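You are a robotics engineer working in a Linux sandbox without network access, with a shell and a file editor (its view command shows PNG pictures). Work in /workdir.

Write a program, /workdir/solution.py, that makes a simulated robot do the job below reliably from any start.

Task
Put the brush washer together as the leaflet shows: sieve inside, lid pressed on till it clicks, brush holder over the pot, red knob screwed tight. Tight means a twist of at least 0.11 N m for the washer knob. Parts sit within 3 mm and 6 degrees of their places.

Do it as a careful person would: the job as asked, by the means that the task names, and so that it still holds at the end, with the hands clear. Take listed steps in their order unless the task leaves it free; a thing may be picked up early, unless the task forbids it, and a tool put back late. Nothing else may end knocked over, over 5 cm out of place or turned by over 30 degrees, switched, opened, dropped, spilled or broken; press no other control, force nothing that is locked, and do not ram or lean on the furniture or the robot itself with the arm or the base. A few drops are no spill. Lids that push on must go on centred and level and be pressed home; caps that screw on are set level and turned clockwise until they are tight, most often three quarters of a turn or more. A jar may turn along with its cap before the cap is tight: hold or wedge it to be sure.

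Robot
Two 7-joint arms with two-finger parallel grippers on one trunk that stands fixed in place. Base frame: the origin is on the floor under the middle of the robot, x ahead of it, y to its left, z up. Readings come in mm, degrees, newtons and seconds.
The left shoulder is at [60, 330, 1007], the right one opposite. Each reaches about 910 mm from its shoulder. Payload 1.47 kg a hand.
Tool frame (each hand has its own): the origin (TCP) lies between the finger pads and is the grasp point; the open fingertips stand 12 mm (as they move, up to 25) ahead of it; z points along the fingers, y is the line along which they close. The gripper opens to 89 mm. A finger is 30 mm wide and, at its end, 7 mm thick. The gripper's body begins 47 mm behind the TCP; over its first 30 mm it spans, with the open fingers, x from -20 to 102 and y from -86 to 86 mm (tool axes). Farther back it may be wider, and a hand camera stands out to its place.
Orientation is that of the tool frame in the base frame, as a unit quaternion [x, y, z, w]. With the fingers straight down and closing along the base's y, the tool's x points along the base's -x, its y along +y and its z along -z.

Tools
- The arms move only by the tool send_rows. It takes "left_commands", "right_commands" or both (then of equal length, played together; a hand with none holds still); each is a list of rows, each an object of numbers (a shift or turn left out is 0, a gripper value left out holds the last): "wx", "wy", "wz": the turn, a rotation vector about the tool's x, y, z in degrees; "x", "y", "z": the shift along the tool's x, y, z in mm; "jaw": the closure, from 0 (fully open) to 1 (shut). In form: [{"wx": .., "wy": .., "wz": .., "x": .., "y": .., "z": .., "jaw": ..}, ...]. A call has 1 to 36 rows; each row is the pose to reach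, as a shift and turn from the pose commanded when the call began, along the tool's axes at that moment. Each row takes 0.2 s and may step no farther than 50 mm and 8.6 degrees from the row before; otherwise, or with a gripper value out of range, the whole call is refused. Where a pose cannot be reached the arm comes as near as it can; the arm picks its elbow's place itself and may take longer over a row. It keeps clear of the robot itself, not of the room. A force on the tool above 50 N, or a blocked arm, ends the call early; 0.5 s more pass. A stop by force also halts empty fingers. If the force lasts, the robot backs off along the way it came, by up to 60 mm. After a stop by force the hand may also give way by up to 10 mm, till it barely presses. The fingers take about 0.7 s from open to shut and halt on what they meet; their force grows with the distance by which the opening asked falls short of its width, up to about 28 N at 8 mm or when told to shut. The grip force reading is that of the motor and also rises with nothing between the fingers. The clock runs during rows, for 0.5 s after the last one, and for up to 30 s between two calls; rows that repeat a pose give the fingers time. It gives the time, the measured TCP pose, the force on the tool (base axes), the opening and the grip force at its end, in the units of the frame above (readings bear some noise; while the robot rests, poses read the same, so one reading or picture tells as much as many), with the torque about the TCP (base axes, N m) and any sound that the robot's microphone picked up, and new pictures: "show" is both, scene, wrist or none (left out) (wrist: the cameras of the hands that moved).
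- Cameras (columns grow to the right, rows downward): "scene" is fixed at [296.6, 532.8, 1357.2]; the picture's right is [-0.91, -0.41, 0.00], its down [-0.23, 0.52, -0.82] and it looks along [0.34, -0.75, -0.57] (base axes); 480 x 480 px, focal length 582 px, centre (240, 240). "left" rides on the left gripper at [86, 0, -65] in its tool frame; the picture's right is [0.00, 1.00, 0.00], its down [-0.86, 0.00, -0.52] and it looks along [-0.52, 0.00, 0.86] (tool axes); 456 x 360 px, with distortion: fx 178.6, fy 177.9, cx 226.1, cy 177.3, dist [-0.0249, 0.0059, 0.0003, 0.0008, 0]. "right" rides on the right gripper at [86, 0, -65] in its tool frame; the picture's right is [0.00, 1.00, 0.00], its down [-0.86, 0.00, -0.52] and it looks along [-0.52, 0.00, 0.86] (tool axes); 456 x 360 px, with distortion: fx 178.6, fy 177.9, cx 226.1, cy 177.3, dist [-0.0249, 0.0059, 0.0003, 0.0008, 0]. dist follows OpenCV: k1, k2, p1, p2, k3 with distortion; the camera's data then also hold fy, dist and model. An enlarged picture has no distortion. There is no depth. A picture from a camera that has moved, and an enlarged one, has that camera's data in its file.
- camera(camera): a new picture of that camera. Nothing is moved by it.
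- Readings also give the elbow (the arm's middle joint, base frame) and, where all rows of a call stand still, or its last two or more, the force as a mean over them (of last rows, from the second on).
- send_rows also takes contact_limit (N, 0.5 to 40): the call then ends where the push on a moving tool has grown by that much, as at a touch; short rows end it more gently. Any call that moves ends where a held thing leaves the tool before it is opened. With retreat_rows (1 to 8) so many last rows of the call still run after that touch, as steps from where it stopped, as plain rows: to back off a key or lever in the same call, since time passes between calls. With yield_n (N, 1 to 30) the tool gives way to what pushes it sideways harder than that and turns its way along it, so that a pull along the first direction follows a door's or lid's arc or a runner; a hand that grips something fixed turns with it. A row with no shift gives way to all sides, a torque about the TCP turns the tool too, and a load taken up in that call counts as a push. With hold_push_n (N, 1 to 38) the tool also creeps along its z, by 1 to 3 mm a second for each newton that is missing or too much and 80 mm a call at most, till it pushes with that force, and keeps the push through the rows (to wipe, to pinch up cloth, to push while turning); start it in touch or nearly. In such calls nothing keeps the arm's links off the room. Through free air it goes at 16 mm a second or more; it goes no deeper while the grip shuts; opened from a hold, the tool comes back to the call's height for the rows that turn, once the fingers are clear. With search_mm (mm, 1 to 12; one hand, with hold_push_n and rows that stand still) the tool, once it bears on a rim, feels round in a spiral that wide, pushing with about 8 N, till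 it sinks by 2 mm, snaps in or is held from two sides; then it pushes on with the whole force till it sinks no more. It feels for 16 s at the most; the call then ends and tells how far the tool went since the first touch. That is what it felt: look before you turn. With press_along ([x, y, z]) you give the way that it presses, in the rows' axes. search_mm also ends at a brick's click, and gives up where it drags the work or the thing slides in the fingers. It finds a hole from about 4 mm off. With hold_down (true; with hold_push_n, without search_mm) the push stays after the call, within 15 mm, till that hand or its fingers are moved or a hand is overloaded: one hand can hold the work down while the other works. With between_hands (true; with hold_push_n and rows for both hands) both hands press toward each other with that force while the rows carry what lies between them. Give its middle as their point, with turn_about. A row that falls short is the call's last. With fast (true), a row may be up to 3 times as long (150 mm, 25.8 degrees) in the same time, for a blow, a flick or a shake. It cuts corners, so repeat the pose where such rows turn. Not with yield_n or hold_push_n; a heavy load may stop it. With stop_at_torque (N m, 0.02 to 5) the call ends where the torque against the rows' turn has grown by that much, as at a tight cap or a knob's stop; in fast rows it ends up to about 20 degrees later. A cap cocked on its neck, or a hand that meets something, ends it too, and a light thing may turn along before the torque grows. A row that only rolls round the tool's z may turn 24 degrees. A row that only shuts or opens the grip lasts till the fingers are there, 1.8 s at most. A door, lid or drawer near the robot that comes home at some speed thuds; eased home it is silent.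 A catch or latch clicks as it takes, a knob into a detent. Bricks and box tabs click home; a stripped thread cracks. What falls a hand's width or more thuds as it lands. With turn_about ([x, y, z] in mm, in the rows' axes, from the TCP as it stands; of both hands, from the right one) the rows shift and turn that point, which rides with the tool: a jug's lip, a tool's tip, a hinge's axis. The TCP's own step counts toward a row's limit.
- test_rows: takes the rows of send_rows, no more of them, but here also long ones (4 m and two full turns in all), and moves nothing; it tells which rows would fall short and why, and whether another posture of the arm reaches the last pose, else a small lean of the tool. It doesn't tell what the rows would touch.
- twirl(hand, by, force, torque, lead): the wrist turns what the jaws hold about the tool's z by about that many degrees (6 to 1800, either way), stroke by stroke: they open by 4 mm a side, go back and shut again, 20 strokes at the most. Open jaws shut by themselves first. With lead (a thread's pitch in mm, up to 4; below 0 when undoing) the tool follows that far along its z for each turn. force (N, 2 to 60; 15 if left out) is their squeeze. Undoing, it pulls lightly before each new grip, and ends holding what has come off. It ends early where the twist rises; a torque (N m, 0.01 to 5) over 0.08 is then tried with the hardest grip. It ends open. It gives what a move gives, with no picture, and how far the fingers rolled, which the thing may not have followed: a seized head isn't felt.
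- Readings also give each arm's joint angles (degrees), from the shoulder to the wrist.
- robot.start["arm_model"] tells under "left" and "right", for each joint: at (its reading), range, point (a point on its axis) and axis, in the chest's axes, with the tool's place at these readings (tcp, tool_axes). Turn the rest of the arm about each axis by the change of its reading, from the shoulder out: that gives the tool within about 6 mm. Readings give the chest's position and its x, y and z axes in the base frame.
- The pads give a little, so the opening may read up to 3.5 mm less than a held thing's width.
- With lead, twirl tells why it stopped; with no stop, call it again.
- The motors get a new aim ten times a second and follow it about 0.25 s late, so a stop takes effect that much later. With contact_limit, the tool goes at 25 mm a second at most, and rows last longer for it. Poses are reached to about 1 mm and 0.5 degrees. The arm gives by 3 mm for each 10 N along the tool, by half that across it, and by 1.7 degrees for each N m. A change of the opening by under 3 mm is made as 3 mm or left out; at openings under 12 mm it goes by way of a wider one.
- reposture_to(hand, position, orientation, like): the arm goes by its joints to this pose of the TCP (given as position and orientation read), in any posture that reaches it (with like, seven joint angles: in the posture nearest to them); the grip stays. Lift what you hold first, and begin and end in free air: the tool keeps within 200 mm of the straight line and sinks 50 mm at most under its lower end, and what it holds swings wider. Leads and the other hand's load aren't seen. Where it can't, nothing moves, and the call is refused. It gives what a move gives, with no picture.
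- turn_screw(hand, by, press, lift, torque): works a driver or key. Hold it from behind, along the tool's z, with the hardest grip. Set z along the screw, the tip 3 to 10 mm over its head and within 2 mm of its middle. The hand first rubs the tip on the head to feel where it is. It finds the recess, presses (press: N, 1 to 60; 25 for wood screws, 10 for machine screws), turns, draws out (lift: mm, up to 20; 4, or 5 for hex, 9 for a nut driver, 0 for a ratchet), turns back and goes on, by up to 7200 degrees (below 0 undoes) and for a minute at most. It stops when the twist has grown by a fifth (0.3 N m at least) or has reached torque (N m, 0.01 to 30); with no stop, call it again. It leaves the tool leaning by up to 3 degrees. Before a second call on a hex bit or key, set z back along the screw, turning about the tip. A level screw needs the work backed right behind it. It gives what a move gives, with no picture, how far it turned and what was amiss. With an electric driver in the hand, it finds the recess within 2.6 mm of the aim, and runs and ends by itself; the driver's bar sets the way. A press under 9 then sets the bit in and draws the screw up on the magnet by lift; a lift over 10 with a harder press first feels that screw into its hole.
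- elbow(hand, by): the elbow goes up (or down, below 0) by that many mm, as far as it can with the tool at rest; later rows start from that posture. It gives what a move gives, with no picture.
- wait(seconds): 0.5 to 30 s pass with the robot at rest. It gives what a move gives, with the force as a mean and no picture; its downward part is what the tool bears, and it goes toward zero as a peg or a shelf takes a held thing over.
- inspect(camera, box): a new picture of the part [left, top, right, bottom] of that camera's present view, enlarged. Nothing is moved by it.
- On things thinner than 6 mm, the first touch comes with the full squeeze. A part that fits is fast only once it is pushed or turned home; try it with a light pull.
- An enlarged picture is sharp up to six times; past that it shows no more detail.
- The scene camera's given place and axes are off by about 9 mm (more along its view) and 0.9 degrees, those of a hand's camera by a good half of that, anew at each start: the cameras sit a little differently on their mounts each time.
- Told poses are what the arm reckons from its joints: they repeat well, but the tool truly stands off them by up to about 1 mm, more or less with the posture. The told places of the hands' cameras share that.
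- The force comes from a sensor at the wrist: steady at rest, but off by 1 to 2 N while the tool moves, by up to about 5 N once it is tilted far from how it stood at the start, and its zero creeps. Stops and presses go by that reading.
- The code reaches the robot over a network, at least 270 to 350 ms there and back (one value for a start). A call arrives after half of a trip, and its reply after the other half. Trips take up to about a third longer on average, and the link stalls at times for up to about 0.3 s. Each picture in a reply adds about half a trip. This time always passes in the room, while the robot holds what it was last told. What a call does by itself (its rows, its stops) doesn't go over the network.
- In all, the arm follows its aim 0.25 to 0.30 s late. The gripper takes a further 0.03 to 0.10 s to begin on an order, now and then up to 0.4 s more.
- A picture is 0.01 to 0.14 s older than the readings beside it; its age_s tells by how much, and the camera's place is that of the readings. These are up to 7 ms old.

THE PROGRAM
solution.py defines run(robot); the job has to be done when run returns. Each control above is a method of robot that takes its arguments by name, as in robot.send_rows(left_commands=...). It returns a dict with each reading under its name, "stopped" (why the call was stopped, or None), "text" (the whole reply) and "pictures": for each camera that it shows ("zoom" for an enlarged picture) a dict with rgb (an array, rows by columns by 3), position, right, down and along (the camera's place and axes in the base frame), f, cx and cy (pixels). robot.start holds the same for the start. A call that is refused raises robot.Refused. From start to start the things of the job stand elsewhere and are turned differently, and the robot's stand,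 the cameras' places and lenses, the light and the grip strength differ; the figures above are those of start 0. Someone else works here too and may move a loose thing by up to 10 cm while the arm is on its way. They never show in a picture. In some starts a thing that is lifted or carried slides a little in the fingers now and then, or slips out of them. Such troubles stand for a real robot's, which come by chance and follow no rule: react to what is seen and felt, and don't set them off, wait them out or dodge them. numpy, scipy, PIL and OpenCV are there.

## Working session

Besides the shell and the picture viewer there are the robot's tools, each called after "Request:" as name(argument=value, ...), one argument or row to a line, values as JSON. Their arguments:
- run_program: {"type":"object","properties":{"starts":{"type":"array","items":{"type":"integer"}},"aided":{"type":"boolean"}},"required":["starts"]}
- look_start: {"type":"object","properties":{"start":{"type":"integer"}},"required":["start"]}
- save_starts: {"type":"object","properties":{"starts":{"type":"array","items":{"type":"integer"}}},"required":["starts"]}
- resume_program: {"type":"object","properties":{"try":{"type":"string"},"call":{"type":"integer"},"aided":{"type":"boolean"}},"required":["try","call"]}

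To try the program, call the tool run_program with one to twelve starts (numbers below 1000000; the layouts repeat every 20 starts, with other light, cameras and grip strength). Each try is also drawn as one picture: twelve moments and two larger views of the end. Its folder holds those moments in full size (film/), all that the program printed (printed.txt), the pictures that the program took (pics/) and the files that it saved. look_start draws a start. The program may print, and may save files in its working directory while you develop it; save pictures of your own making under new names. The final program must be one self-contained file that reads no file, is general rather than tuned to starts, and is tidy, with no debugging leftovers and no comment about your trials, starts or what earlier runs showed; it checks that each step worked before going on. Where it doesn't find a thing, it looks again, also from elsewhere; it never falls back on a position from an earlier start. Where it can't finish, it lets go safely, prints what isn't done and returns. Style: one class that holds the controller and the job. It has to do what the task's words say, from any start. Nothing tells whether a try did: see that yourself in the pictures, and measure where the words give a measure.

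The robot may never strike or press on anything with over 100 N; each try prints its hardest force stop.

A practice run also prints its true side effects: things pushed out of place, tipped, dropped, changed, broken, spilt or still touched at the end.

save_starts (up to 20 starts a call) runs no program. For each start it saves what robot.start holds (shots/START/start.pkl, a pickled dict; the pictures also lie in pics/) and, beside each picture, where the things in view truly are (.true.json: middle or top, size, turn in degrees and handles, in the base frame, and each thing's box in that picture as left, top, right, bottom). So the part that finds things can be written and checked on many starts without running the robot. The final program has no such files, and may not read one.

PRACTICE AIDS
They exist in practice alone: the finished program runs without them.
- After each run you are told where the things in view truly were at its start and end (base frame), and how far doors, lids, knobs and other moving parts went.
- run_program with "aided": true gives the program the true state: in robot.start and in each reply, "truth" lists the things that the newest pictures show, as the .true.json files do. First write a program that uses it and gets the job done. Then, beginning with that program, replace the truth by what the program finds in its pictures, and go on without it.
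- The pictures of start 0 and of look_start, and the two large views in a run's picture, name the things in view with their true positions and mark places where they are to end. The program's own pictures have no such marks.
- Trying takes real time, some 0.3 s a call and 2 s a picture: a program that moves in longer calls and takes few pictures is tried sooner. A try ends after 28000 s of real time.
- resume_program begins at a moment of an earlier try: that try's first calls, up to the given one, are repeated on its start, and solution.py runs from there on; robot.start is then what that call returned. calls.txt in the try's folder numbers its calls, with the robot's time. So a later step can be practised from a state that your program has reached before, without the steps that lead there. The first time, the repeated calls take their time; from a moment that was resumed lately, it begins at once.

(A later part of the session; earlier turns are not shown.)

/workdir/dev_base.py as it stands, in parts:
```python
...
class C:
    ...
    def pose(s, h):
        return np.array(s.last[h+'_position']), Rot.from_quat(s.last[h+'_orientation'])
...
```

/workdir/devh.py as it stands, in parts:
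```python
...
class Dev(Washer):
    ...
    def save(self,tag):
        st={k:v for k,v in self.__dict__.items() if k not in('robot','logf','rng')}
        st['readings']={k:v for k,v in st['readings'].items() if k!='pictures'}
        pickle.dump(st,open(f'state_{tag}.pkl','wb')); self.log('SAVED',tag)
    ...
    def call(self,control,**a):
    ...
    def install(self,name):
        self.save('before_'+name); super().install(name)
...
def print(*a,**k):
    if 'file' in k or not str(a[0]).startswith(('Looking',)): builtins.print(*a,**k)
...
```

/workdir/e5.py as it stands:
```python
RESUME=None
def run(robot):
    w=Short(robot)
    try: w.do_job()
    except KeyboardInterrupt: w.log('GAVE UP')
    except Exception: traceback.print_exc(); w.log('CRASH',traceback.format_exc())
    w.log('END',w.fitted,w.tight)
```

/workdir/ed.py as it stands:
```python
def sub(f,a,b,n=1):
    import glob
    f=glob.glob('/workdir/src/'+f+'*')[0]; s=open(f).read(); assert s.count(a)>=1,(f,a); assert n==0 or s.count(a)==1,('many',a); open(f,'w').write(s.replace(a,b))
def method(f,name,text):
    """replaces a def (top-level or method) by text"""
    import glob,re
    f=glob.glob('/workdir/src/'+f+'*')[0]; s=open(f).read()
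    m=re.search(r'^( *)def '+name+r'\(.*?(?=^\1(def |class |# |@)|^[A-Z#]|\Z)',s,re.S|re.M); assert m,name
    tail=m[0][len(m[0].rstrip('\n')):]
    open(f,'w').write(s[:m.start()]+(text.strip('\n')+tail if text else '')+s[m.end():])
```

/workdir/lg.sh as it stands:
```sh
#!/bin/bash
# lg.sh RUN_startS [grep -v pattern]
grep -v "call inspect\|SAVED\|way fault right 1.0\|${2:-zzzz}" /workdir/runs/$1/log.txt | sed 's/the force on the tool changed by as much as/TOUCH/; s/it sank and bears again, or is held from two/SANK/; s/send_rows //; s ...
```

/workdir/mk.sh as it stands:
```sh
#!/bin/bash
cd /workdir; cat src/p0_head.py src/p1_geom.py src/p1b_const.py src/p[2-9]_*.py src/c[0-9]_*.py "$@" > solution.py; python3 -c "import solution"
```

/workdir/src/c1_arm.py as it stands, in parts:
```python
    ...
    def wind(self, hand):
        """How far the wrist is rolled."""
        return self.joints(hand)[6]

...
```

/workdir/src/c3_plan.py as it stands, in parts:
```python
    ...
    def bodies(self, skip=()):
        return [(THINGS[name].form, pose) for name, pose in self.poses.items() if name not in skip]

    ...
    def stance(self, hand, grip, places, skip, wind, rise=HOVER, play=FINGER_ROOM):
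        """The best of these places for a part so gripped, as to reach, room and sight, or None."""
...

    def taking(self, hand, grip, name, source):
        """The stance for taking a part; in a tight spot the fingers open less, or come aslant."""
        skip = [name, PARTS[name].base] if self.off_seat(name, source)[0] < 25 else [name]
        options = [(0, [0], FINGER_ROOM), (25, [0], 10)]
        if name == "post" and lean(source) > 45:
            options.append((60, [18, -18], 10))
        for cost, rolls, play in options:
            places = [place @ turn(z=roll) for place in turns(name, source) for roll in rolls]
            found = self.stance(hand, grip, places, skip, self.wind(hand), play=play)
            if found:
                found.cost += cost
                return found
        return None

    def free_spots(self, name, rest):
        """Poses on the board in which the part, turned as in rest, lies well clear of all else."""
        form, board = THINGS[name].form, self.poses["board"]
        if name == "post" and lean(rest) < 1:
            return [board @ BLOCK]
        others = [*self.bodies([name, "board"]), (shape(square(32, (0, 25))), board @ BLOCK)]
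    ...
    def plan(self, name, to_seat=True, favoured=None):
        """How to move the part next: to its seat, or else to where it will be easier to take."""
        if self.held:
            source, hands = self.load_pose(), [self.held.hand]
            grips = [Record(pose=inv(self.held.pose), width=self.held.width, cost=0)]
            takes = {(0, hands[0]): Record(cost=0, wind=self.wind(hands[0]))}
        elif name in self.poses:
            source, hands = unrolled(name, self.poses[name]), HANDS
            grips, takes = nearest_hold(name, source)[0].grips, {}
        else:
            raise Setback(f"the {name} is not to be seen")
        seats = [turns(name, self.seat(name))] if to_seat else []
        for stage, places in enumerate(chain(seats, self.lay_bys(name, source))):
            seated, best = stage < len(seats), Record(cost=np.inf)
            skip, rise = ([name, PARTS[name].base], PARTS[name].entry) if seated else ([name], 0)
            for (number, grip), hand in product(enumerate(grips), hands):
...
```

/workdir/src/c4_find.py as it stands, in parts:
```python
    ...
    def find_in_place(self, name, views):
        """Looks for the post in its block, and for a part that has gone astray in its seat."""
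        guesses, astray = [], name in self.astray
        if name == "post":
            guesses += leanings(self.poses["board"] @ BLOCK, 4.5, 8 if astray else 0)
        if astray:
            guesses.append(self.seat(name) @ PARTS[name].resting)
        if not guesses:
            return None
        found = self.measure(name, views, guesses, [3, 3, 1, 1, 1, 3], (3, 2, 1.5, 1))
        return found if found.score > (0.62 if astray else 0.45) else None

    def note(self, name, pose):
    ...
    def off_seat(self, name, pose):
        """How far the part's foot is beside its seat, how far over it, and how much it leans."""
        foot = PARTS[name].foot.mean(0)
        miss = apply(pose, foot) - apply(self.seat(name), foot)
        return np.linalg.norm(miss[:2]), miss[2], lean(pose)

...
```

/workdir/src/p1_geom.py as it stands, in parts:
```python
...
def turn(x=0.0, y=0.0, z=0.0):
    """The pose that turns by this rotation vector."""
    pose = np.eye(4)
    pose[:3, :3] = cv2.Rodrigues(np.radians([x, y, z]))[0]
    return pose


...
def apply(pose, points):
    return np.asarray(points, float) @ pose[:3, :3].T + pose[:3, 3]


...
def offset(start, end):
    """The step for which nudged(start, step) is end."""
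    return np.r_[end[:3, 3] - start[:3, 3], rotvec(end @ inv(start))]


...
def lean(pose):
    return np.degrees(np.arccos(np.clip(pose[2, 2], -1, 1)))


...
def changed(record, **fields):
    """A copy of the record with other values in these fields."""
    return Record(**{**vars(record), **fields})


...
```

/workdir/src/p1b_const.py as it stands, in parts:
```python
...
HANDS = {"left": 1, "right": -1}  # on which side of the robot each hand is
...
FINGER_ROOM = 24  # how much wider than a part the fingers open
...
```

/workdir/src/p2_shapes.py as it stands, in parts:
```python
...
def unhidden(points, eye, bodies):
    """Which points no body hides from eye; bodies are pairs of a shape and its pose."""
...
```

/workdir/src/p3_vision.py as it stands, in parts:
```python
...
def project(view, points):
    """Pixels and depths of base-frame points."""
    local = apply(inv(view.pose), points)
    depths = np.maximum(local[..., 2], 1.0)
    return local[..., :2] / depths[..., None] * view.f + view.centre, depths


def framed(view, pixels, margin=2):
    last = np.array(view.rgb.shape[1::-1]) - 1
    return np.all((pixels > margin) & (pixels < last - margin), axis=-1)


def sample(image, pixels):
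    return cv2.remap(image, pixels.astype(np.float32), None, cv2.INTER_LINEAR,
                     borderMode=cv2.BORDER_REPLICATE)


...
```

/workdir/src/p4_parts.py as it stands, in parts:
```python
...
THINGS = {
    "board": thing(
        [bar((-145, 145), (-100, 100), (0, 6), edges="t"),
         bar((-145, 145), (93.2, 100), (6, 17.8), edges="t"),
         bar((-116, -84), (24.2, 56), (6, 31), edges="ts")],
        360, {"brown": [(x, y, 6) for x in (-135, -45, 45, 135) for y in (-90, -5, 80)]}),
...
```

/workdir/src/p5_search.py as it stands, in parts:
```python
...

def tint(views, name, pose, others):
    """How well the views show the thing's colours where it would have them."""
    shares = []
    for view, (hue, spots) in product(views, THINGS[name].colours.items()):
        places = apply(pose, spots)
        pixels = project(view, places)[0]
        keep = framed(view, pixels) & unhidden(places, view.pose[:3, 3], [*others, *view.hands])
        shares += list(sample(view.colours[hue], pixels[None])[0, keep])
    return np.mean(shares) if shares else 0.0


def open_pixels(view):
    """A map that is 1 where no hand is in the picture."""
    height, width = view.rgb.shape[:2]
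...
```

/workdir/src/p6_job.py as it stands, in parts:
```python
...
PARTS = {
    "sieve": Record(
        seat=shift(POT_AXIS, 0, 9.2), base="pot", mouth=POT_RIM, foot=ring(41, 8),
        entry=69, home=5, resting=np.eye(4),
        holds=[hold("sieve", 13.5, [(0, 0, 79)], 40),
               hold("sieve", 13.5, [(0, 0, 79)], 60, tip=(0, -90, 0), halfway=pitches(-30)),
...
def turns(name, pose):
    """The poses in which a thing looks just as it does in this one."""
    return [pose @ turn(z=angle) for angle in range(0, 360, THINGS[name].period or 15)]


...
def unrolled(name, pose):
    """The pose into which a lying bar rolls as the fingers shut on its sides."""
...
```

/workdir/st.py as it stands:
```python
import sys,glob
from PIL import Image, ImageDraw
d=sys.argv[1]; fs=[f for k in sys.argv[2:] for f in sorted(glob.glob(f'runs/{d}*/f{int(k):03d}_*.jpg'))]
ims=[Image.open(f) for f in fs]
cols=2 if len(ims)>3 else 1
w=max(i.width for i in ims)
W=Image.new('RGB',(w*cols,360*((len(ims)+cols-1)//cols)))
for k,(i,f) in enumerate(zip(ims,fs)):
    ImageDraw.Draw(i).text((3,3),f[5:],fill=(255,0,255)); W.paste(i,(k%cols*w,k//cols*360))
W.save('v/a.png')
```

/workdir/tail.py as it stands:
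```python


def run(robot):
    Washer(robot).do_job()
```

```bash
cd /workdir && cat > /tmp/e.py <<'EOF'
from ed import *
method('c3_','taking','''
    def taking(self, hand, grip, name, source):
        """The stance for taking a part; in a tight spot the fingers open less, or come aslant.

        They shut square to the holder's sides if they can: rolling it may wedge the board away.
        """
        skip = [name, PARTS[name].base] if self.off_seat(name, source)[0] < 25 else [name]
        level = turns(name, unrolled(name, source))
        options = [(0, level, FINGER_ROOM), (25, level, 10)]
        if name == "holder" and np.linalg.norm(offset(level[0], source)[3:]) > 4:
            options = [(0, [source], FINGER_ROOM), (5, [source], 10), (80, level, 10)]
        if name == "post" and lean(source) > 45:
            options.append((60, [place @ turn(z=roll) for place in level for roll in (18, -18)], 10))
        for cost, places, play in options:
            found = self.stance(hand, grip, places, skip, self.wind(hand), play=play)
            if found:
                return changed(found, cost=found.cost + cost)
        return None
'''.replace('''            options.append((60, [place @ turn(z=roll) for place in level for roll in (18, -18)], 10))
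''','''            aslant = [place @ turn(z=roll) for place in level for roll in (18, -18)]
            options.append((60, aslant, 10))
'''))
sub('c3_','source, hands = unrolled(name, self.poses[name]), HANDS','source, hands = self.poses[name], HANDS')
EOF
python3 /tmp/e.py; cat > e12.py <<'EOF'
RESUME='/workdir/runs/042_start157/state_before_holder.pkl'
def run(robot):
    w=Dev(robot)
    try: w.install('holder')
    except Exception: traceback.print_exc()
    w.call('camera',camera='scene')
EOF
./mk.sh devh.py e12.py; grep -h "measure holder" runs/04[02]_*/log.txt | awk '{print $5,$10,$11,$NF}' | tr '\n' ';'; grep -l "measure holder.*tilt \([4-9]\|[0-9][0-9]\)$" runs/0[34]*/log.txt | tr '\n' ' '
```

```text
f22 y-85.0 l12.8 12;f22 y-76.1 l10.8 12;f22 y-61.3 l0.6 0;f22 y-89.8 l1.1 0;f22 y116.2 l1.0 0;f22 y-89.2 l0.6 0;f22 y-86.0 l1.9 0;f40 y-170.1 l0.4 0;f22 y142.2 l0.3 0;f22 y80.6 l14.4 16;f22 y-73.5 l0.9 0;f22 y149.2 l8.4 7;f25 y-175.3 l6.5 10;f27 y157.9 l10.8 10;f22 y-85.5 l1.3 0;f22 y-77.3 l1.0 0;f22 y-144.1 l0.6 0;f22 y89.0 l0.3 0;f31 y-39.2 l2.5 0;f35 y-146.4 l6.5 0;f37 y-99.4 l0.2 0;f22 y-178.7 l0.9 0;runs/030_start117/log.txt runs/030_start119/log.txt runs/034_start126/log.txt runs/034_start128/log.txt runs/034_start129/log.txt runs/035_start137/log.txt runs/035_start139/log.txt runs/036_start146/log.txt runs/040_start148/log.txt runs/040_start149/log.txt runs/042_start157/log.txt runs/042_start159/log.txt 
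```

Request:
resume_program(
  try="042_start157",
  call=96,
  aided=true,
)

```text
start 157: the program ran to its end; ended at 245 s after 30 calls; force stops 0; side effects: none; picture: runs/044_start157/film.png
truly, at the start (base frame, mm): brush washer pot middle [638.0, -140.0, 789.0], turned 122.0 degrees; washer sieve middle [674.0, 133.0, 800.0], turned -94.0 degrees; washer post middle [681.0, 220.0, 839.0], turned -94.0 degrees; brush holder middle [539.0, 217.0, 762.0], turned 81.0 degrees; splash lid middle [594.0, 34.0, 770.0], turned -94.0 degrees; washer knob middle [690.0, -6.0, 763.0], turned 67.0 degrees; washer parts board middle [635.0, 123.0, 765.0], turned -94.0 degrees
truly, at the end (base frame, mm): brush washer pot middle [639.0, -140.0, 789.0], turned 122.0 degrees; washer sieve middle [647.0, -153.0, 803.0], turned -32.0 degrees; washer post middle [611.0, -95.0, 841.0], turned -58.0 degrees; brush holder middle [643.0, -135.0, 898.0], turned 122.0 degrees; splash lid middle [647.0, -154.0, 832.0], turned -106.0 degrees; washer knob middle [690.0, -6.0, 763.0], turned 67.0 degrees; brush washer leaflet middle [860.0, -134.0, 883.0], turned -89.0 degrees; washer parts board middle [635.0, 123.0, 765.0], turned -94.0 degrees; water mister trigger middle [1020.0, 60.0, 930.0], turned to -0.0 degrees (shut 0.0, open 20.0)
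truly, parts that move: water mister trigger turns from 0 (shut) to 20 (open) degrees: -0 at the start, -0 to -0 on the way, -0 at the end
```

```bash
cd /workdir && W=170 ./lg.sh 044_start157
```

```text
[96 t185] plan holder right cost 16 take 533.5,247.0,783.5 y81.6 l165.1 put 620.5,-113.1,927.0 y121.7 l170.0 0.7s
[100 t199] call reposture_to right F [0.0, 0.7, 0.2] at 471.6,211.3,888.2 y81.9 l164.7 gap 42.1
[102 t200] measure holder f22 score 0.98 n200 534.5,218.4,754.4 y80.4 l17.7 moved [ 1.3 1.3 0.2 -0.6 -7.7 0.4] ERR [-0.68 0.46 -0.08] yaw -0.6 tilt 16
[102 t200] pin holder f23 score 0.55 n215 530.8,218.5,755.8 y80.1 l0.1 moved [-1.7 0. -0.2 -0. -0. -0. ] ERR [-2.33 0.51 -0.16] yaw -0.9 tilt 16
[102 t200] plan holder right cost 18 take 530.7,248.6,783.4 y83.5 l158.8 put 620.5,-113.1,927.0 y121.7 l170.0 1.4s
[108 t212] held f24 score 0.74 n115 moved [-0.3 -0.1 0.4 0.2 -0.3 0.1] ERR [-0.87 0.07 0.23] yaw 0.3 tilt 16
[114 t222] held f25 score 0.73 n249 moved [-0.3 -0.1 0.2 0.5 -0.1 0.1] ERR [ 0.07 -0.01 -0.33] yaw -0.2 tilt 1
[114 t222] pin post f26 score 0.83 n181 608.2,-93.5,757.5 y121.1 l0.5 moved [-1.9 2. 0. 0.4 0.5 -0.2] ERR [-1.29 0.07 -0.52] yaw -0.9 tilt 0
[119 t236] call right TOUCH F [0.3, 1.0, 0.9] at 621.1,-111.9,927.5 y121.5 l169.7 gap 18.1 h -0.2
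[119 t236] INSERT holder True h 0.3 [ 0.95 0.41 0.07 0.33 -0.03 -0.29]
[125 t243] pin pot f27 score 0.76 n390 636.5,-140.2,750.0 y121.6 l0.1 moved [-1.7 1.5 -0. -0. 0.1 -0.1] ERR [-2.49 -0.22 -0. ] yaw -0.4 tilt 0
[125 t243] pin holder f28 score 0.76 n197 635.5,-136.6,892.9 y121.6 l8.2 moved [1. 0.3 0.2 0.5 2.2 0.2] ERR [-1.87 0.91 0.72] yaw -0.4 tilt 7
[125 t243] ASSEMBLY holder True [1.11 2.03 8.22]
[126 t243] call camera right ['taken'] F None at 619.2,-111.4,992.2 y121.5 l169.7 gap 42.4
```

```bash
cd /workdir && python3 st.py 042_start157 31 32 33 && python3 -c "
from PIL import Image
i=Image.open('v/a.png'); print(i.size); i.resize((i.width*6//10,i.height*6//10)).save('v/a.png')"
```

```text
(2736, 1080)
```

View /workdir/v/a.png

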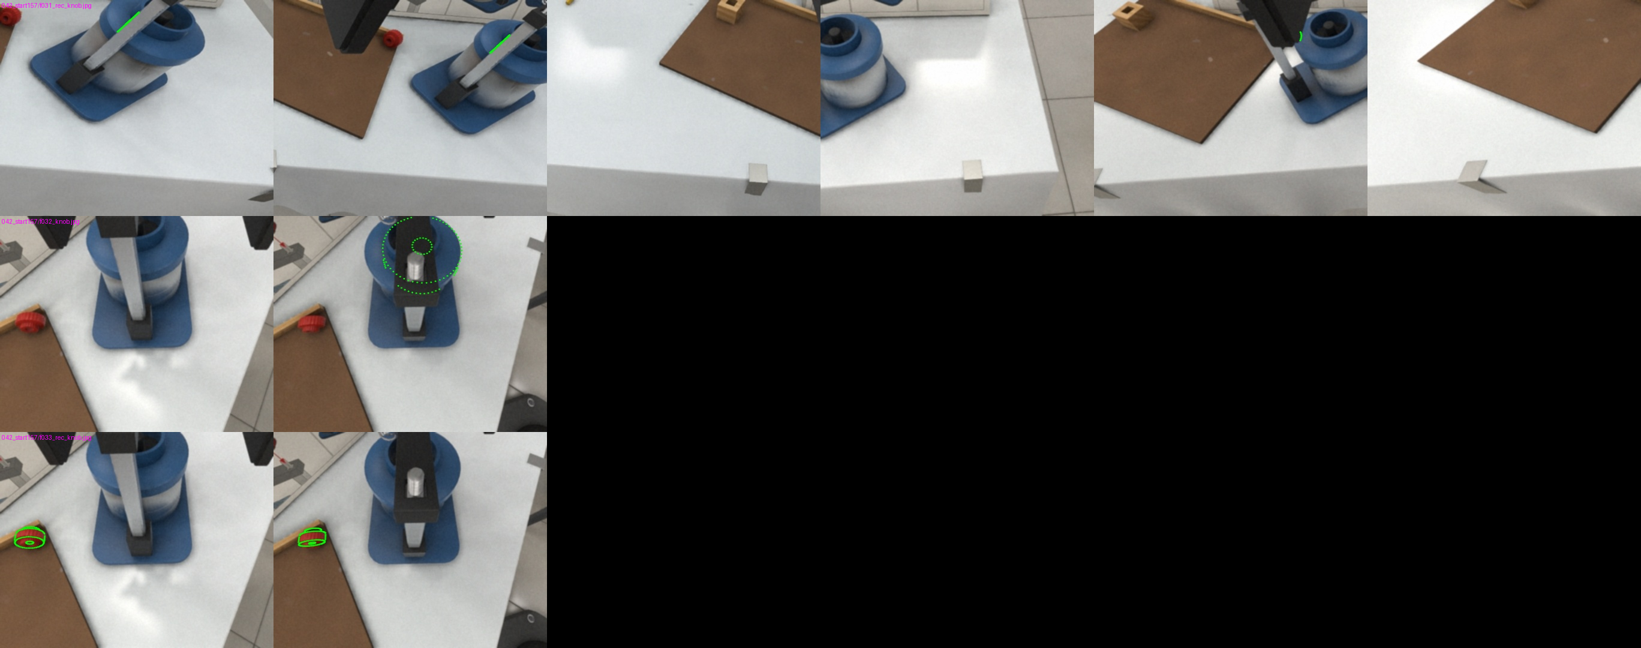

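```bash
cd /workdir && cat > /tmp/e.py <<'EOF'
from ed import *
method('p5_','tint','''
def tint(views, name, pose, others):
    """How well the views show the thing's own colours where it would have them."""
    shares = []
    for view, (hue, spots) in product(views, THINGS[name].colours.items()):
        if hue == "not red":
            continue
        places = apply(pose, spots)
        pixels = project(view, places)[0]
        keep = framed(view, pixels) & unhidden(places, view.pose[:3, 3], [*others, *view.hands])
        shares += list(sample(view.colours[hue], pixels[None])[0, keep])
    return np.mean(shares) if shares else 0.0
''')
sub('c4_','''        return found if found.score > (0.62 if astray else 0.45) else None
''','''        if astray and tint(found.views, name, found.pose, self.bodies([name])) < 0.3:
            return None
        return found if found.score > (0.62 if astray else 0.45) else None
''')
EOF
python3 /tmp/e.py; ./mk.sh tail.py; cat t_rec2.py | head -30; ls runs/0[34]*/rec*_knob.pkl | wc -l
```

```text
"""t_rec2.py names [glob] : offline recognition of fallen parts"""
import pickle,glob,sys,time
from solution import *
import dv
from dv import revive,NAMES
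np.set_printoptions(precision=1,suppress=True,linewidth=170)
class R: pass
names=sys.argv[1].split(','); pat=sys.argv[2:] or ['runs/021_*/survey0.pkl','runs/02[3-9]_*/rec*.pkl']
V='-v' in pat
for f in [f for p in pat for f in sorted(glob.glob(p))]:
    d=pickle.load(open(f,'rb'))
    if d.get('name') and d['name'] not in names: continue
    views=[revive(v) for v in d['views']]; close=len(views)<3
    for v in views: v.slack=(.4,.08) if close else (.7,.25)
    r=R(); r.start=pickle.load(open('shots/0/start.pkl','rb')); w=Washer(r); T=dv.truth(d['truth'])
    w.poses={k:T[k] for k in('pot','board') if k in T} if 'name' not in d else dict(d['poses'])
    if 'board' not in w.poses: w.poses['board']=d['poses']['board']
    w.fitted=d.get('fitted',[]); w.astray=set(PARTS); line=f[5:].replace('.pkl','').replace('start','s')
    for t in d['truth']:
        n=NAMES.get(t['name'])
        if n not in names or (t['centre'][2]<700 and 'name' not in d) or n!=d.get('name',n): continue
        t0=time.time(); b=w.find_in_place(n,views) or w.recognise(n,views,*[around(np.array(t['centre']) if t['centre'][2]>700 else views[0].pose[:3,3],150),.44]*close)
        if not b: line+=f" | {n} NONE true {t['tilt']}"; continue
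        P=apply(b.pose,b.form.cloud); e=middle(n,b.pose)-t['centre']; bad=np.linalg.norm(e)>9 or abs(lean(b.pose)-t['tilt'])>15
        line+=f""" | {n} {"BAD" if bad else "ok"} s{b.score:.2f} r{b.rank:.2f} e{np.linalg.norm(e):.0f} l{lean(b.pose):.0f}/{t['tilt']} {time.time()-t0:.0f}s"""
        if bad: line+=f" at {middle(n,b.pose)} true {t['centre']}"
    print(line,flush=True)
41
```

```bash
cd /workdir && timeout 500 python3 t_rec2.py knob 'runs/03[4-9]*/rec*_knob.pkl' 'runs/04*/rec*_knob.pkl' 2>&1 | cut -c1-130; ./mk.sh devh.py e5.py
```

```text
034_s129/rec153_knob | knob ok s0.96 r0.92 e1 l1/0 4s
034_s129/rec158_knob | knob ok s0.99 r0.94 e4 l2/0 1s
035_s140/rec262_knob | knob ok s0.74 r0.73 e2 l90/90 5s
035_s140/rec267_knob | knob BAD s0.72 r0.69 e7 l59/90 2s at [ 658.3 -126.5  762.9] true [660.0, -120.0, 763.0]
035_s140/rec288_knob | knob ok s0.72 r0.70 e1 l90/90 2s
040_s151/rec145_knob | knob ok s0.96 r0.94 e2 l1/0 5s
040_s151/rec150_knob | knob ok s0.96 r0.91 e5 l2/0 2s
040_s154/rec152_knob | knob ok s0.96 r0.95 e2 l1/0 4s
040_s154/rec157_knob | knob ok s0.99 r0.94 e1 l2/0 1s
040_s155/rec245_knob | knob ok s0.97 r0.95 e4 l12/11 4s
040_s155/rec251_knob | knob ok s0.99 r0.94 e2 l18/11 2s
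042_s157/rec138_knob | knob BAD s0.54 r0.52 e9 l90/90 5s at [716.1 -46.9 768.6] true [711.0, -39.0, 769.0]
042_s157/rec143_knob | knob ok s0.53 r0.51 e4 l90/90 2s
042_s157/rec164_knob | knob ok s0.74 r0.71 e1 l89/90 2s
```

Request:
run_program(
  starts=[166,168,169,177,179,186,188,189,197,199],
  aided=true,
)

```text
start 166: the program ran to its end; ended at 703 s after 291 calls; force stops 0; side effects: none; picture: runs/045_start166/film.png
truly, at the start (base frame, mm): brush washer pot middle [572.0, -243.0, 789.0], turned -167.0 degrees; washer sieve middle [609.0, 37.0, 800.0], turned -90.0 degrees; washer post middle [610.0, 125.0, 839.0], turned -90.0 degrees; brush holder middle [483.0, 168.0, 762.0], turned -112.0 degrees; splash lid middle [482.0, -91.0, 769.0], turned 166.0 degrees; washer knob middle [613.0, -35.0, 763.0], turned 115.0 degrees; washer parts board middle [571.0, 25.0, 765.0], turned -90.0 degrees; wide 26 mm flat paintbrush middle [744.0, 130.0, 756.0], turned 87.0 degrees; 6 mm round paintbrush middle [793.0, 155.0, 754.0], turned 89.0 degrees; brush washer leaflet middle [808.0, -207.0, 883.0], turned -94.0 degrees
truly, at the end (base frame, mm): brush washer pot middle [572.0, -243.0, 789.0], turned -167.0 degrees; washer sieve middle [587.0, -238.0, 803.0], turned -91.0 degrees; washer post middle [520.0, -255.0, 841.0], turned -167.0 degrees; brush holder middle [569.0, -238.0, 903.0], turned -167.0 degrees; splash lid middle [588.0, -239.0, 832.0], turned 146.0 degrees; washer knob middle [521.0, -255.0, 917.0], turned -15.0 degrees
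Done: the washer is put together.

start 168: the program ran to its end; ended at 596 s after 241 calls; force stops 0; side effects: none; picture: runs/045_start168/film.png
truly, at the start (base frame, mm): brush washer pot middle [520.0, -184.0, 789.0], turned -179.0 degrees; washer sieve middle [571.0, 148.0, 800.0], turned -96.0 degrees; washer post middle [582.0, 235.0, 839.0], turned -96.0 degrees; brush holder middle [432.0, 193.0, 761.0], turned -85.0 degrees; splash lid middle [476.0, 4.0, 770.0], turned 87.0 degrees; washer knob middle [584.0, 74.0, 763.0], turned 107.0 degrees; washer parts board middle [532.0, 140.0, 765.0], turned -96.0 degrees; wide 26 mm flat paintbrush middle [694.0, 230.0, 756.0], turned 87.0 degrees; 6 mm round paintbrush middle [743.0, 255.0, 754.0], turned 89.0 degrees; brush washer leaflet middle [771.0, -142.0, 883.0], turned -89.0 degrees
truly, at the end (base frame, mm): brush washer pot middle [520.0, -184.0, 789.0], turned -180.0 degrees; washer sieve middle [535.0, -183.0, 803.0], turned -110.0 degrees; washer post middle [466.0, -184.0, 841.0], turned -180.0 degrees; brush holder middle [518.0, -179.0, 903.0], turned 180.0 degrees; splash lid middle [536.0, -184.0, 832.0], turned 59.0 degrees; washer knob middle [467.0, -184.0, 917.0], turned 73.0 degrees
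truly, parts that move: water mister trigger turns from 0 (shut) to 20 (open) degrees: -0 at the start, -0 to -0 on the way, -0 at the end
Done: the washer is put together.

start 169: the program ran to its end; ended at 832 s after 349 calls; force stops 0; side effects: none; picture: runs/045_start169/film.png
truly, at the start (base frame, mm): brush washer pot middle [469.0, -169.0, 789.0], turned 94.0 degrees; washer sieve middle [528.0, 138.0, 800.0], turned -88.0 degrees; washer post middle [526.0, 226.0, 839.0], turned -88.0 degrees; brush holder middle [380.0, 198.0, 761.0], turned -76.0 degrees; splash lid middle [459.0, 31.0, 770.0], turned -88.0 degrees; washer knob middle [487.0, 259.0, 763.0], turned 33.0 degrees; washer parts board middle [490.0, 124.0, 765.0], turned -88.0 degrees; wide 26 mm flat paintbrush middle [644.0, 230.0, 756.0], turned 87.0 degrees; brush washer leaflet middle [712.0, -144.0, 883.0], turned -90.0 degrees; 6 mm round paintbrush middle [693.0, 255.0, 754.0], turned 89.0 degrees; plastic cup middle [784.0, 189.0, 786.0], turned -120.0 degrees; water mister trigger middle [870.0, 60.0, 930.0], turned to -0.0 degrees (shut 0.0, open 20.0)
truly, at the end (base frame, mm): brush washer pot middle [469.0, -169.0, 789.0], turned 94.0 degrees; washer sieve middle [470.0, -183.0, 803.0], turned -143.0 degrees; washer post middle [465.0, -115.0, 841.0], turned -177.0 degrees; brush holder middle [475.0, -166.0, 904.0], turned 94.0 degrees; splash lid middle [470.0, -185.0, 832.0], turned -116.0 degrees; washer knob middle [465.0, -116.0, 917.0], turned -168.0 degrees
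truly, parts that move: water mister trigger turns from 0 (shut) to 20 (open) degrees: -0 at the start, -0 to -0 on the way, -0 at the end
Done: the washer is put together.

start 177: the program ran to its end; ended at 642 s after 259 calls; force stops 0; side effects: none; picture: runs/045_start177/film.png
truly, at the start (base frame, mm): brush washer pot middle [638.0, -140.0, 789.0], turned 122.0 degrees; washer sieve middle [673.0, 133.0, 800.0], turned -94.0 degrees; washer post middle [681.0, 220.0, 839.0], turned -94.0 degrees; brush holder middle [539.0, 217.0, 762.0], turned 81.0 degrees; splash lid middle [594.0, 34.0, 770.0], turned -94.0 degrees; washer knob middle [690.0, -6.0, 763.0], turned 67.0 degrees; washer parts board middle [635.0, 123.0, 765.0], turned -94.0 degrees
truly, at the end (base frame, mm): brush washer pot middle [639.0, -140.0, 789.0], turned 122.0 degrees; washer sieve middle [647.0, -154.0, 803.0], turned -32.0 degrees; washer post middle [610.0, -95.0, 841.0], turned -58.0 degrees; brush holder middle [643.0, -135.0, 903.0], turned 122.0 degrees; splash lid middle [647.0, -154.0, 832.0], turned -107.0 degrees; washer knob middle [611.0, -96.0, 917.0], turned 21.0 degrees
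truly, parts that move: water mister trigger turns from 0 (shut) to 20 (open) degrees: -0 at the start, -0 to -0 on the way, -0 at the end
Done: the washer is put together.

start 179: the program ran to its end; ended at 580 s after 229 calls; force stops 0; side effects: none; picture: runs/045_start179/film.png
truly, at the start (base frame, mm): brush washer pot middle [417.0, -177.0, 789.0], turned -179.0 degrees; washer sieve middle [471.0, 128.0, 800.0], turned -89.0 degrees; washer post middle [471.0, 216.0, 839.0], turned -89.0 degrees; brush holder middle [388.0, 273.0, 760.0], turned 149.0 degrees; splash lid middle [393.0, -3.0, 770.0], turned -130.0 degrees; washer knob middle [376.0, 166.0, 763.0], turned -71.0 degrees; washer parts board middle [433.0, 115.0, 765.0], turned -89.0 degrees; brush washer leaflet middle [658.0, -166.0, 883.0], turned -91.0 degrees; wide 26 mm flat paintbrush middle [594.0, 230.0, 756.0], turned 87.0 degrees
truly, at the end (base frame, mm): brush washer pot middle [417.0, -177.0, 789.0], turned -179.0 degrees; washer sieve middle [433.0, -177.0, 803.0], turned -118.0 degrees; washer post middle [364.0, -178.0, 841.0], turned -179.0 degrees; brush holder middle [415.0, -172.0, 903.0], turned -180.0 degrees; splash lid middle [433.0, -177.0, 832.0], turned -144.0 degrees; washer knob middle [365.0, -178.0, 917.0], turned -118.0 degrees; pencil middle [663.0, 421.0, 753.0], turned -22.0 degrees; jar lid middle [610.0, 725.0, 809.0], turned -16.0 degrees; plastic plate middle [670.0, 550.0, 756.0], turned -90.0 degrees
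truly, parts that move: water mister trigger turns from 0 (shut) to 20 (open) degrees: -0 at the start, -0 to -0 on the way, -0 at the end
Done: the washer is put together.

start 186: the program ran to its end; ended at 709 s after 282 calls; force stops 0; side effects: none; picture: runs/045_start186/film.png
truly, at the start (base frame, mm): brush washer pot middle [572.0, -243.0, 789.0], turned -167.0 degrees; washer sieve middle [609.0, 37.0, 800.0], turned -90.0 degrees; washer post middle [610.0, 125.0, 839.0], turned -90.0 degrees; brush holder middle [483.0, 168.0, 762.0], turned -112.0 degrees; splash lid middle [482.0, -91.0, 769.0], turned 166.0 degrees; washer knob middle [613.0, -35.0, 763.0], turned 115.0 degrees; washer parts board middle [571.0, 25.0, 765.0], turned -90.0 degrees; brush washer leaflet middle [808.0, -207.0, 883.0], turned -94.0 degrees; wide 26 mm flat paintbrush middle [744.0, 130.0, 756.0], turned 87.0 degrees; 6 mm round paintbrush middle [793.0, 155.0, 754.0], turned 89.0 degrees
truly, at the end (base frame, mm): brush washer pot middle [572.0, -243.0, 789.0], turned -167.0 degrees; washer sieve middle [588.0, -240.0, 803.0], turned -92.0 degrees; washer post middle [520.0, -255.0, 841.0], turned -77.0 degrees; brush holder middle [569.0, -238.0, 903.0], turned -167.0 degrees; splash lid middle [587.0, -239.0, 832.0], turned 149.0 degrees; washer knob middle [521.0, -255.0, 917.0], turned 115.0 degrees
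Done: the washer is put together.

start 188: the program ran to its end; ended at 755 s after 270 calls; force stops 0; side effects: bw post on the floor; picture: runs/045_start188/film.png
truly, at the start (base frame, mm): brush washer pot middle [520.0, -184.0, 789.0], turned -179.0 degrees; washer sieve middle [571.0, 148.0, 800.0], turned -96.0 degrees; washer post middle [582.0, 235.0, 839.0], turned -96.0 degrees; brush holder middle [432.0, 193.0, 761.0], turned -85.0 degrees; splash lid middle [476.0, 4.0, 770.0], turned 87.0 degrees; washer knob middle [584.0, 74.0, 763.0], turned 107.0 degrees; washer parts board middle [532.0, 140.0, 765.0], turned -96.0 degrees; brush washer leaflet middle [771.0, -142.0, 883.0], turned -89.0 degrees
truly, at the end (base frame, mm): brush washer pot middle [520.0, -184.0, 789.0], turned -179.0 degrees; washer sieve middle [536.0, -184.0, 803.0], turned -111.0 degrees; washer post middle [425.0, -186.0, 6.0], turned -40.0 degrees; brush holder middle [431.0, 193.0, 761.0], turned -85.0 degrees; splash lid middle [536.0, -184.0, 832.0], turned 59.0 degrees; washer knob middle [584.0, 74.0, 763.0], turned 107.0 degrees; brush washer leaflet middle [771.0, -142.0, 883.0], turned -89.0 degrees; washer parts board middle [532.0, 140.0, 765.0], turned -96.0 degrees; measuring jug middle [960.0, -170.0, 822.0], turned -90.0 degrees; water mister middle [920.0, 30.0, 862.0], turned -90.0 degrees
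truly, parts that move: water mister trigger turns from 0 (shut) to 20 (open) degrees: -0 at the start, -0 to -0 on the way, -0 at the end

start 189: the program ran to its end; ended at 652 s after 248 calls; force stops 0; side effects: none; picture: runs/045_start189/film.png
truly, at the start (base frame, mm): brush washer pot middle [469.0, -169.0, 789.0], turned 94.0 degrees; washer sieve middle [528.0, 138.0, 800.0], turned -88.0 degrees; washer post middle [526.0, 226.0, 839.0], turned -88.0 degrees; brush holder middle [380.0, 198.0, 761.0], turned -76.0 degrees; splash lid middle [459.0, 31.0, 770.0], turned -88.0 degrees; washer knob middle [487.0, 259.0, 763.0], turned 33.0 degrees; washer parts board middle [490.0, 124.0, 765.0], turned -88.0 degrees; wide 26 mm flat paintbrush middle [644.0, 230.0, 756.0], turned 87.0 degrees; brush washer leaflet middle [712.0, -144.0, 883.0], turned -90.0 degrees; 6 mm round paintbrush middle [693.0, 255.0, 754.0], turned 89.0 degrees
truly, at the end (base frame, mm): brush washer pot middle [471.0, -166.0, 789.0], turned 97.0 degrees; washer sieve middle [473.0, -182.0, 803.0], turned -141.0 degrees; washer post middle [464.0, -113.0, 841.0], turned -173.0 degrees; brush holder middle [477.0, -163.0, 903.0], turned 98.0 degrees; splash lid middle [473.0, -182.0, 832.0], turned -111.0 degrees; washer knob middle [464.0, -114.0, 917.0], turned 156.0 degrees
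truly, parts that move: water mister trigger turns from 0 (shut) to 20 (open) degrees: -0 at the start, -0 to -0 on the way, -0 at the end
Done: the washer is put together.

start 197: the program ran to its end; ended at 562 s after 224 calls; force stops 0; side effects: none; picture: runs/045_start197/film.png
truly, at the start (base frame, mm): brush washer pot middle [638.0, -140.0, 789.0], turned 122.0 degrees; washer sieve middle [674.0, 133.0, 800.0], turned -94.0 degrees; washer post middle [681.0, 220.0, 839.0], turned -94.0 degrees; brush holder middle [539.0, 217.0, 762.0], turned 81.0 degrees; splash lid middle [594.0, 34.0, 770.0], turned -94.0 degrees; washer knob middle [690.0, -6.0, 763.0], turned 67.0 degrees; washer parts board middle [635.0, 123.0, 765.0], turned -94.0 degrees
truly, at the end (base frame, mm): brush washer pot middle [639.0, -140.0, 789.0], turned 122.0 degrees; washer sieve middle [647.0, -153.0, 803.0], turned -32.0 degrees; washer post middle [610.0, -95.0, 841.0], turned -59.0 degrees; brush holder middle [642.0, -135.0, 903.0], turned 122.0 degrees; splash lid middle [647.0, -154.0, 832.0], turned -106.0 degrees; washer knob middle [610.0, -96.0, 917.0], turned 159.0 degrees
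truly, parts that move: water mister trigger turns from 0 (shut) to 20 (open) degrees: -0 at the start, -0 to -0 on the way, -0 at the end
Done: the washer is put together.

start 199: the program ran to its end; ended at 984 s after 394 calls; force stops 0; side effects: none; picture: runs/045_start199/film.png
truly, at the start (base frame, mm): brush washer pot middle [417.0, -177.0, 789.0], turned -179.0 degrees; washer sieve middle [471.0, 128.0, 800.0], turned -89.0 degrees; washer post middle [471.0, 216.0, 839.0], turned -89.0 degrees; brush holder middle [388.0, 273.0, 760.0], turned 149.0 degrees; splash lid middle [393.0, -3.0, 770.0], turned -130.0 degrees; washer knob middle [376.0, 166.0, 763.0], turned -71.0 degrees; washer parts board middle [433.0, 115.0, 765.0], turned -89.0 degrees; brush washer leaflet middle [658.0, -166.0, 883.0], turned -91.0 degrees; wide 26 mm flat paintbrush middle [594.0, 230.0, 756.0], turned 87.0 degrees; 6 mm round paintbrush middle [643.0, 255.0, 754.0], turned 89.0 degrees; water mister trigger middle [820.0, 60.0, 930.0], turned to -0.0 degrees (shut 0.0, open 20.0); plastic cup middle [734.0, 189.0, 786.0], turned -120.0 degrees; water mister middle [820.0, 30.0, 862.0], turned -90.0 degrees; eraser middle [720.0, 320.0, 756.0], turned -20.0 degrees
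truly, at the end (base frame, mm): brush washer pot middle [417.0, -177.0, 789.0], turned -179.0 degrees; washer sieve middle [433.0, -176.0, 803.0], turned -116.0 degrees; washer post middle [364.0, -178.0, 841.0], turned -179.0 degrees; brush holder middle [415.0, -171.0, 903.0], turned -179.0 degrees; splash lid middle [433.0, -177.0, 832.0], turned -144.0 degrees; washer knob middle [365.0, -178.0, 917.0], turned -121.0 degrees; pencil middle [663.0, 421.0, 753.0], turned -22.0 degrees; jar lid middle [610.0, 725.0, 809.0], turned -16.0 degrees; plastic plate middle [670.0, 550.0, 756.0], turned -90.0 degrees
truly, parts that move: water mister trigger turns from 0 (shut) to 20 (open) degrees: -0 at the start, -0 to -0 on the way, -0 at the end
Done: the washer is put together.
```

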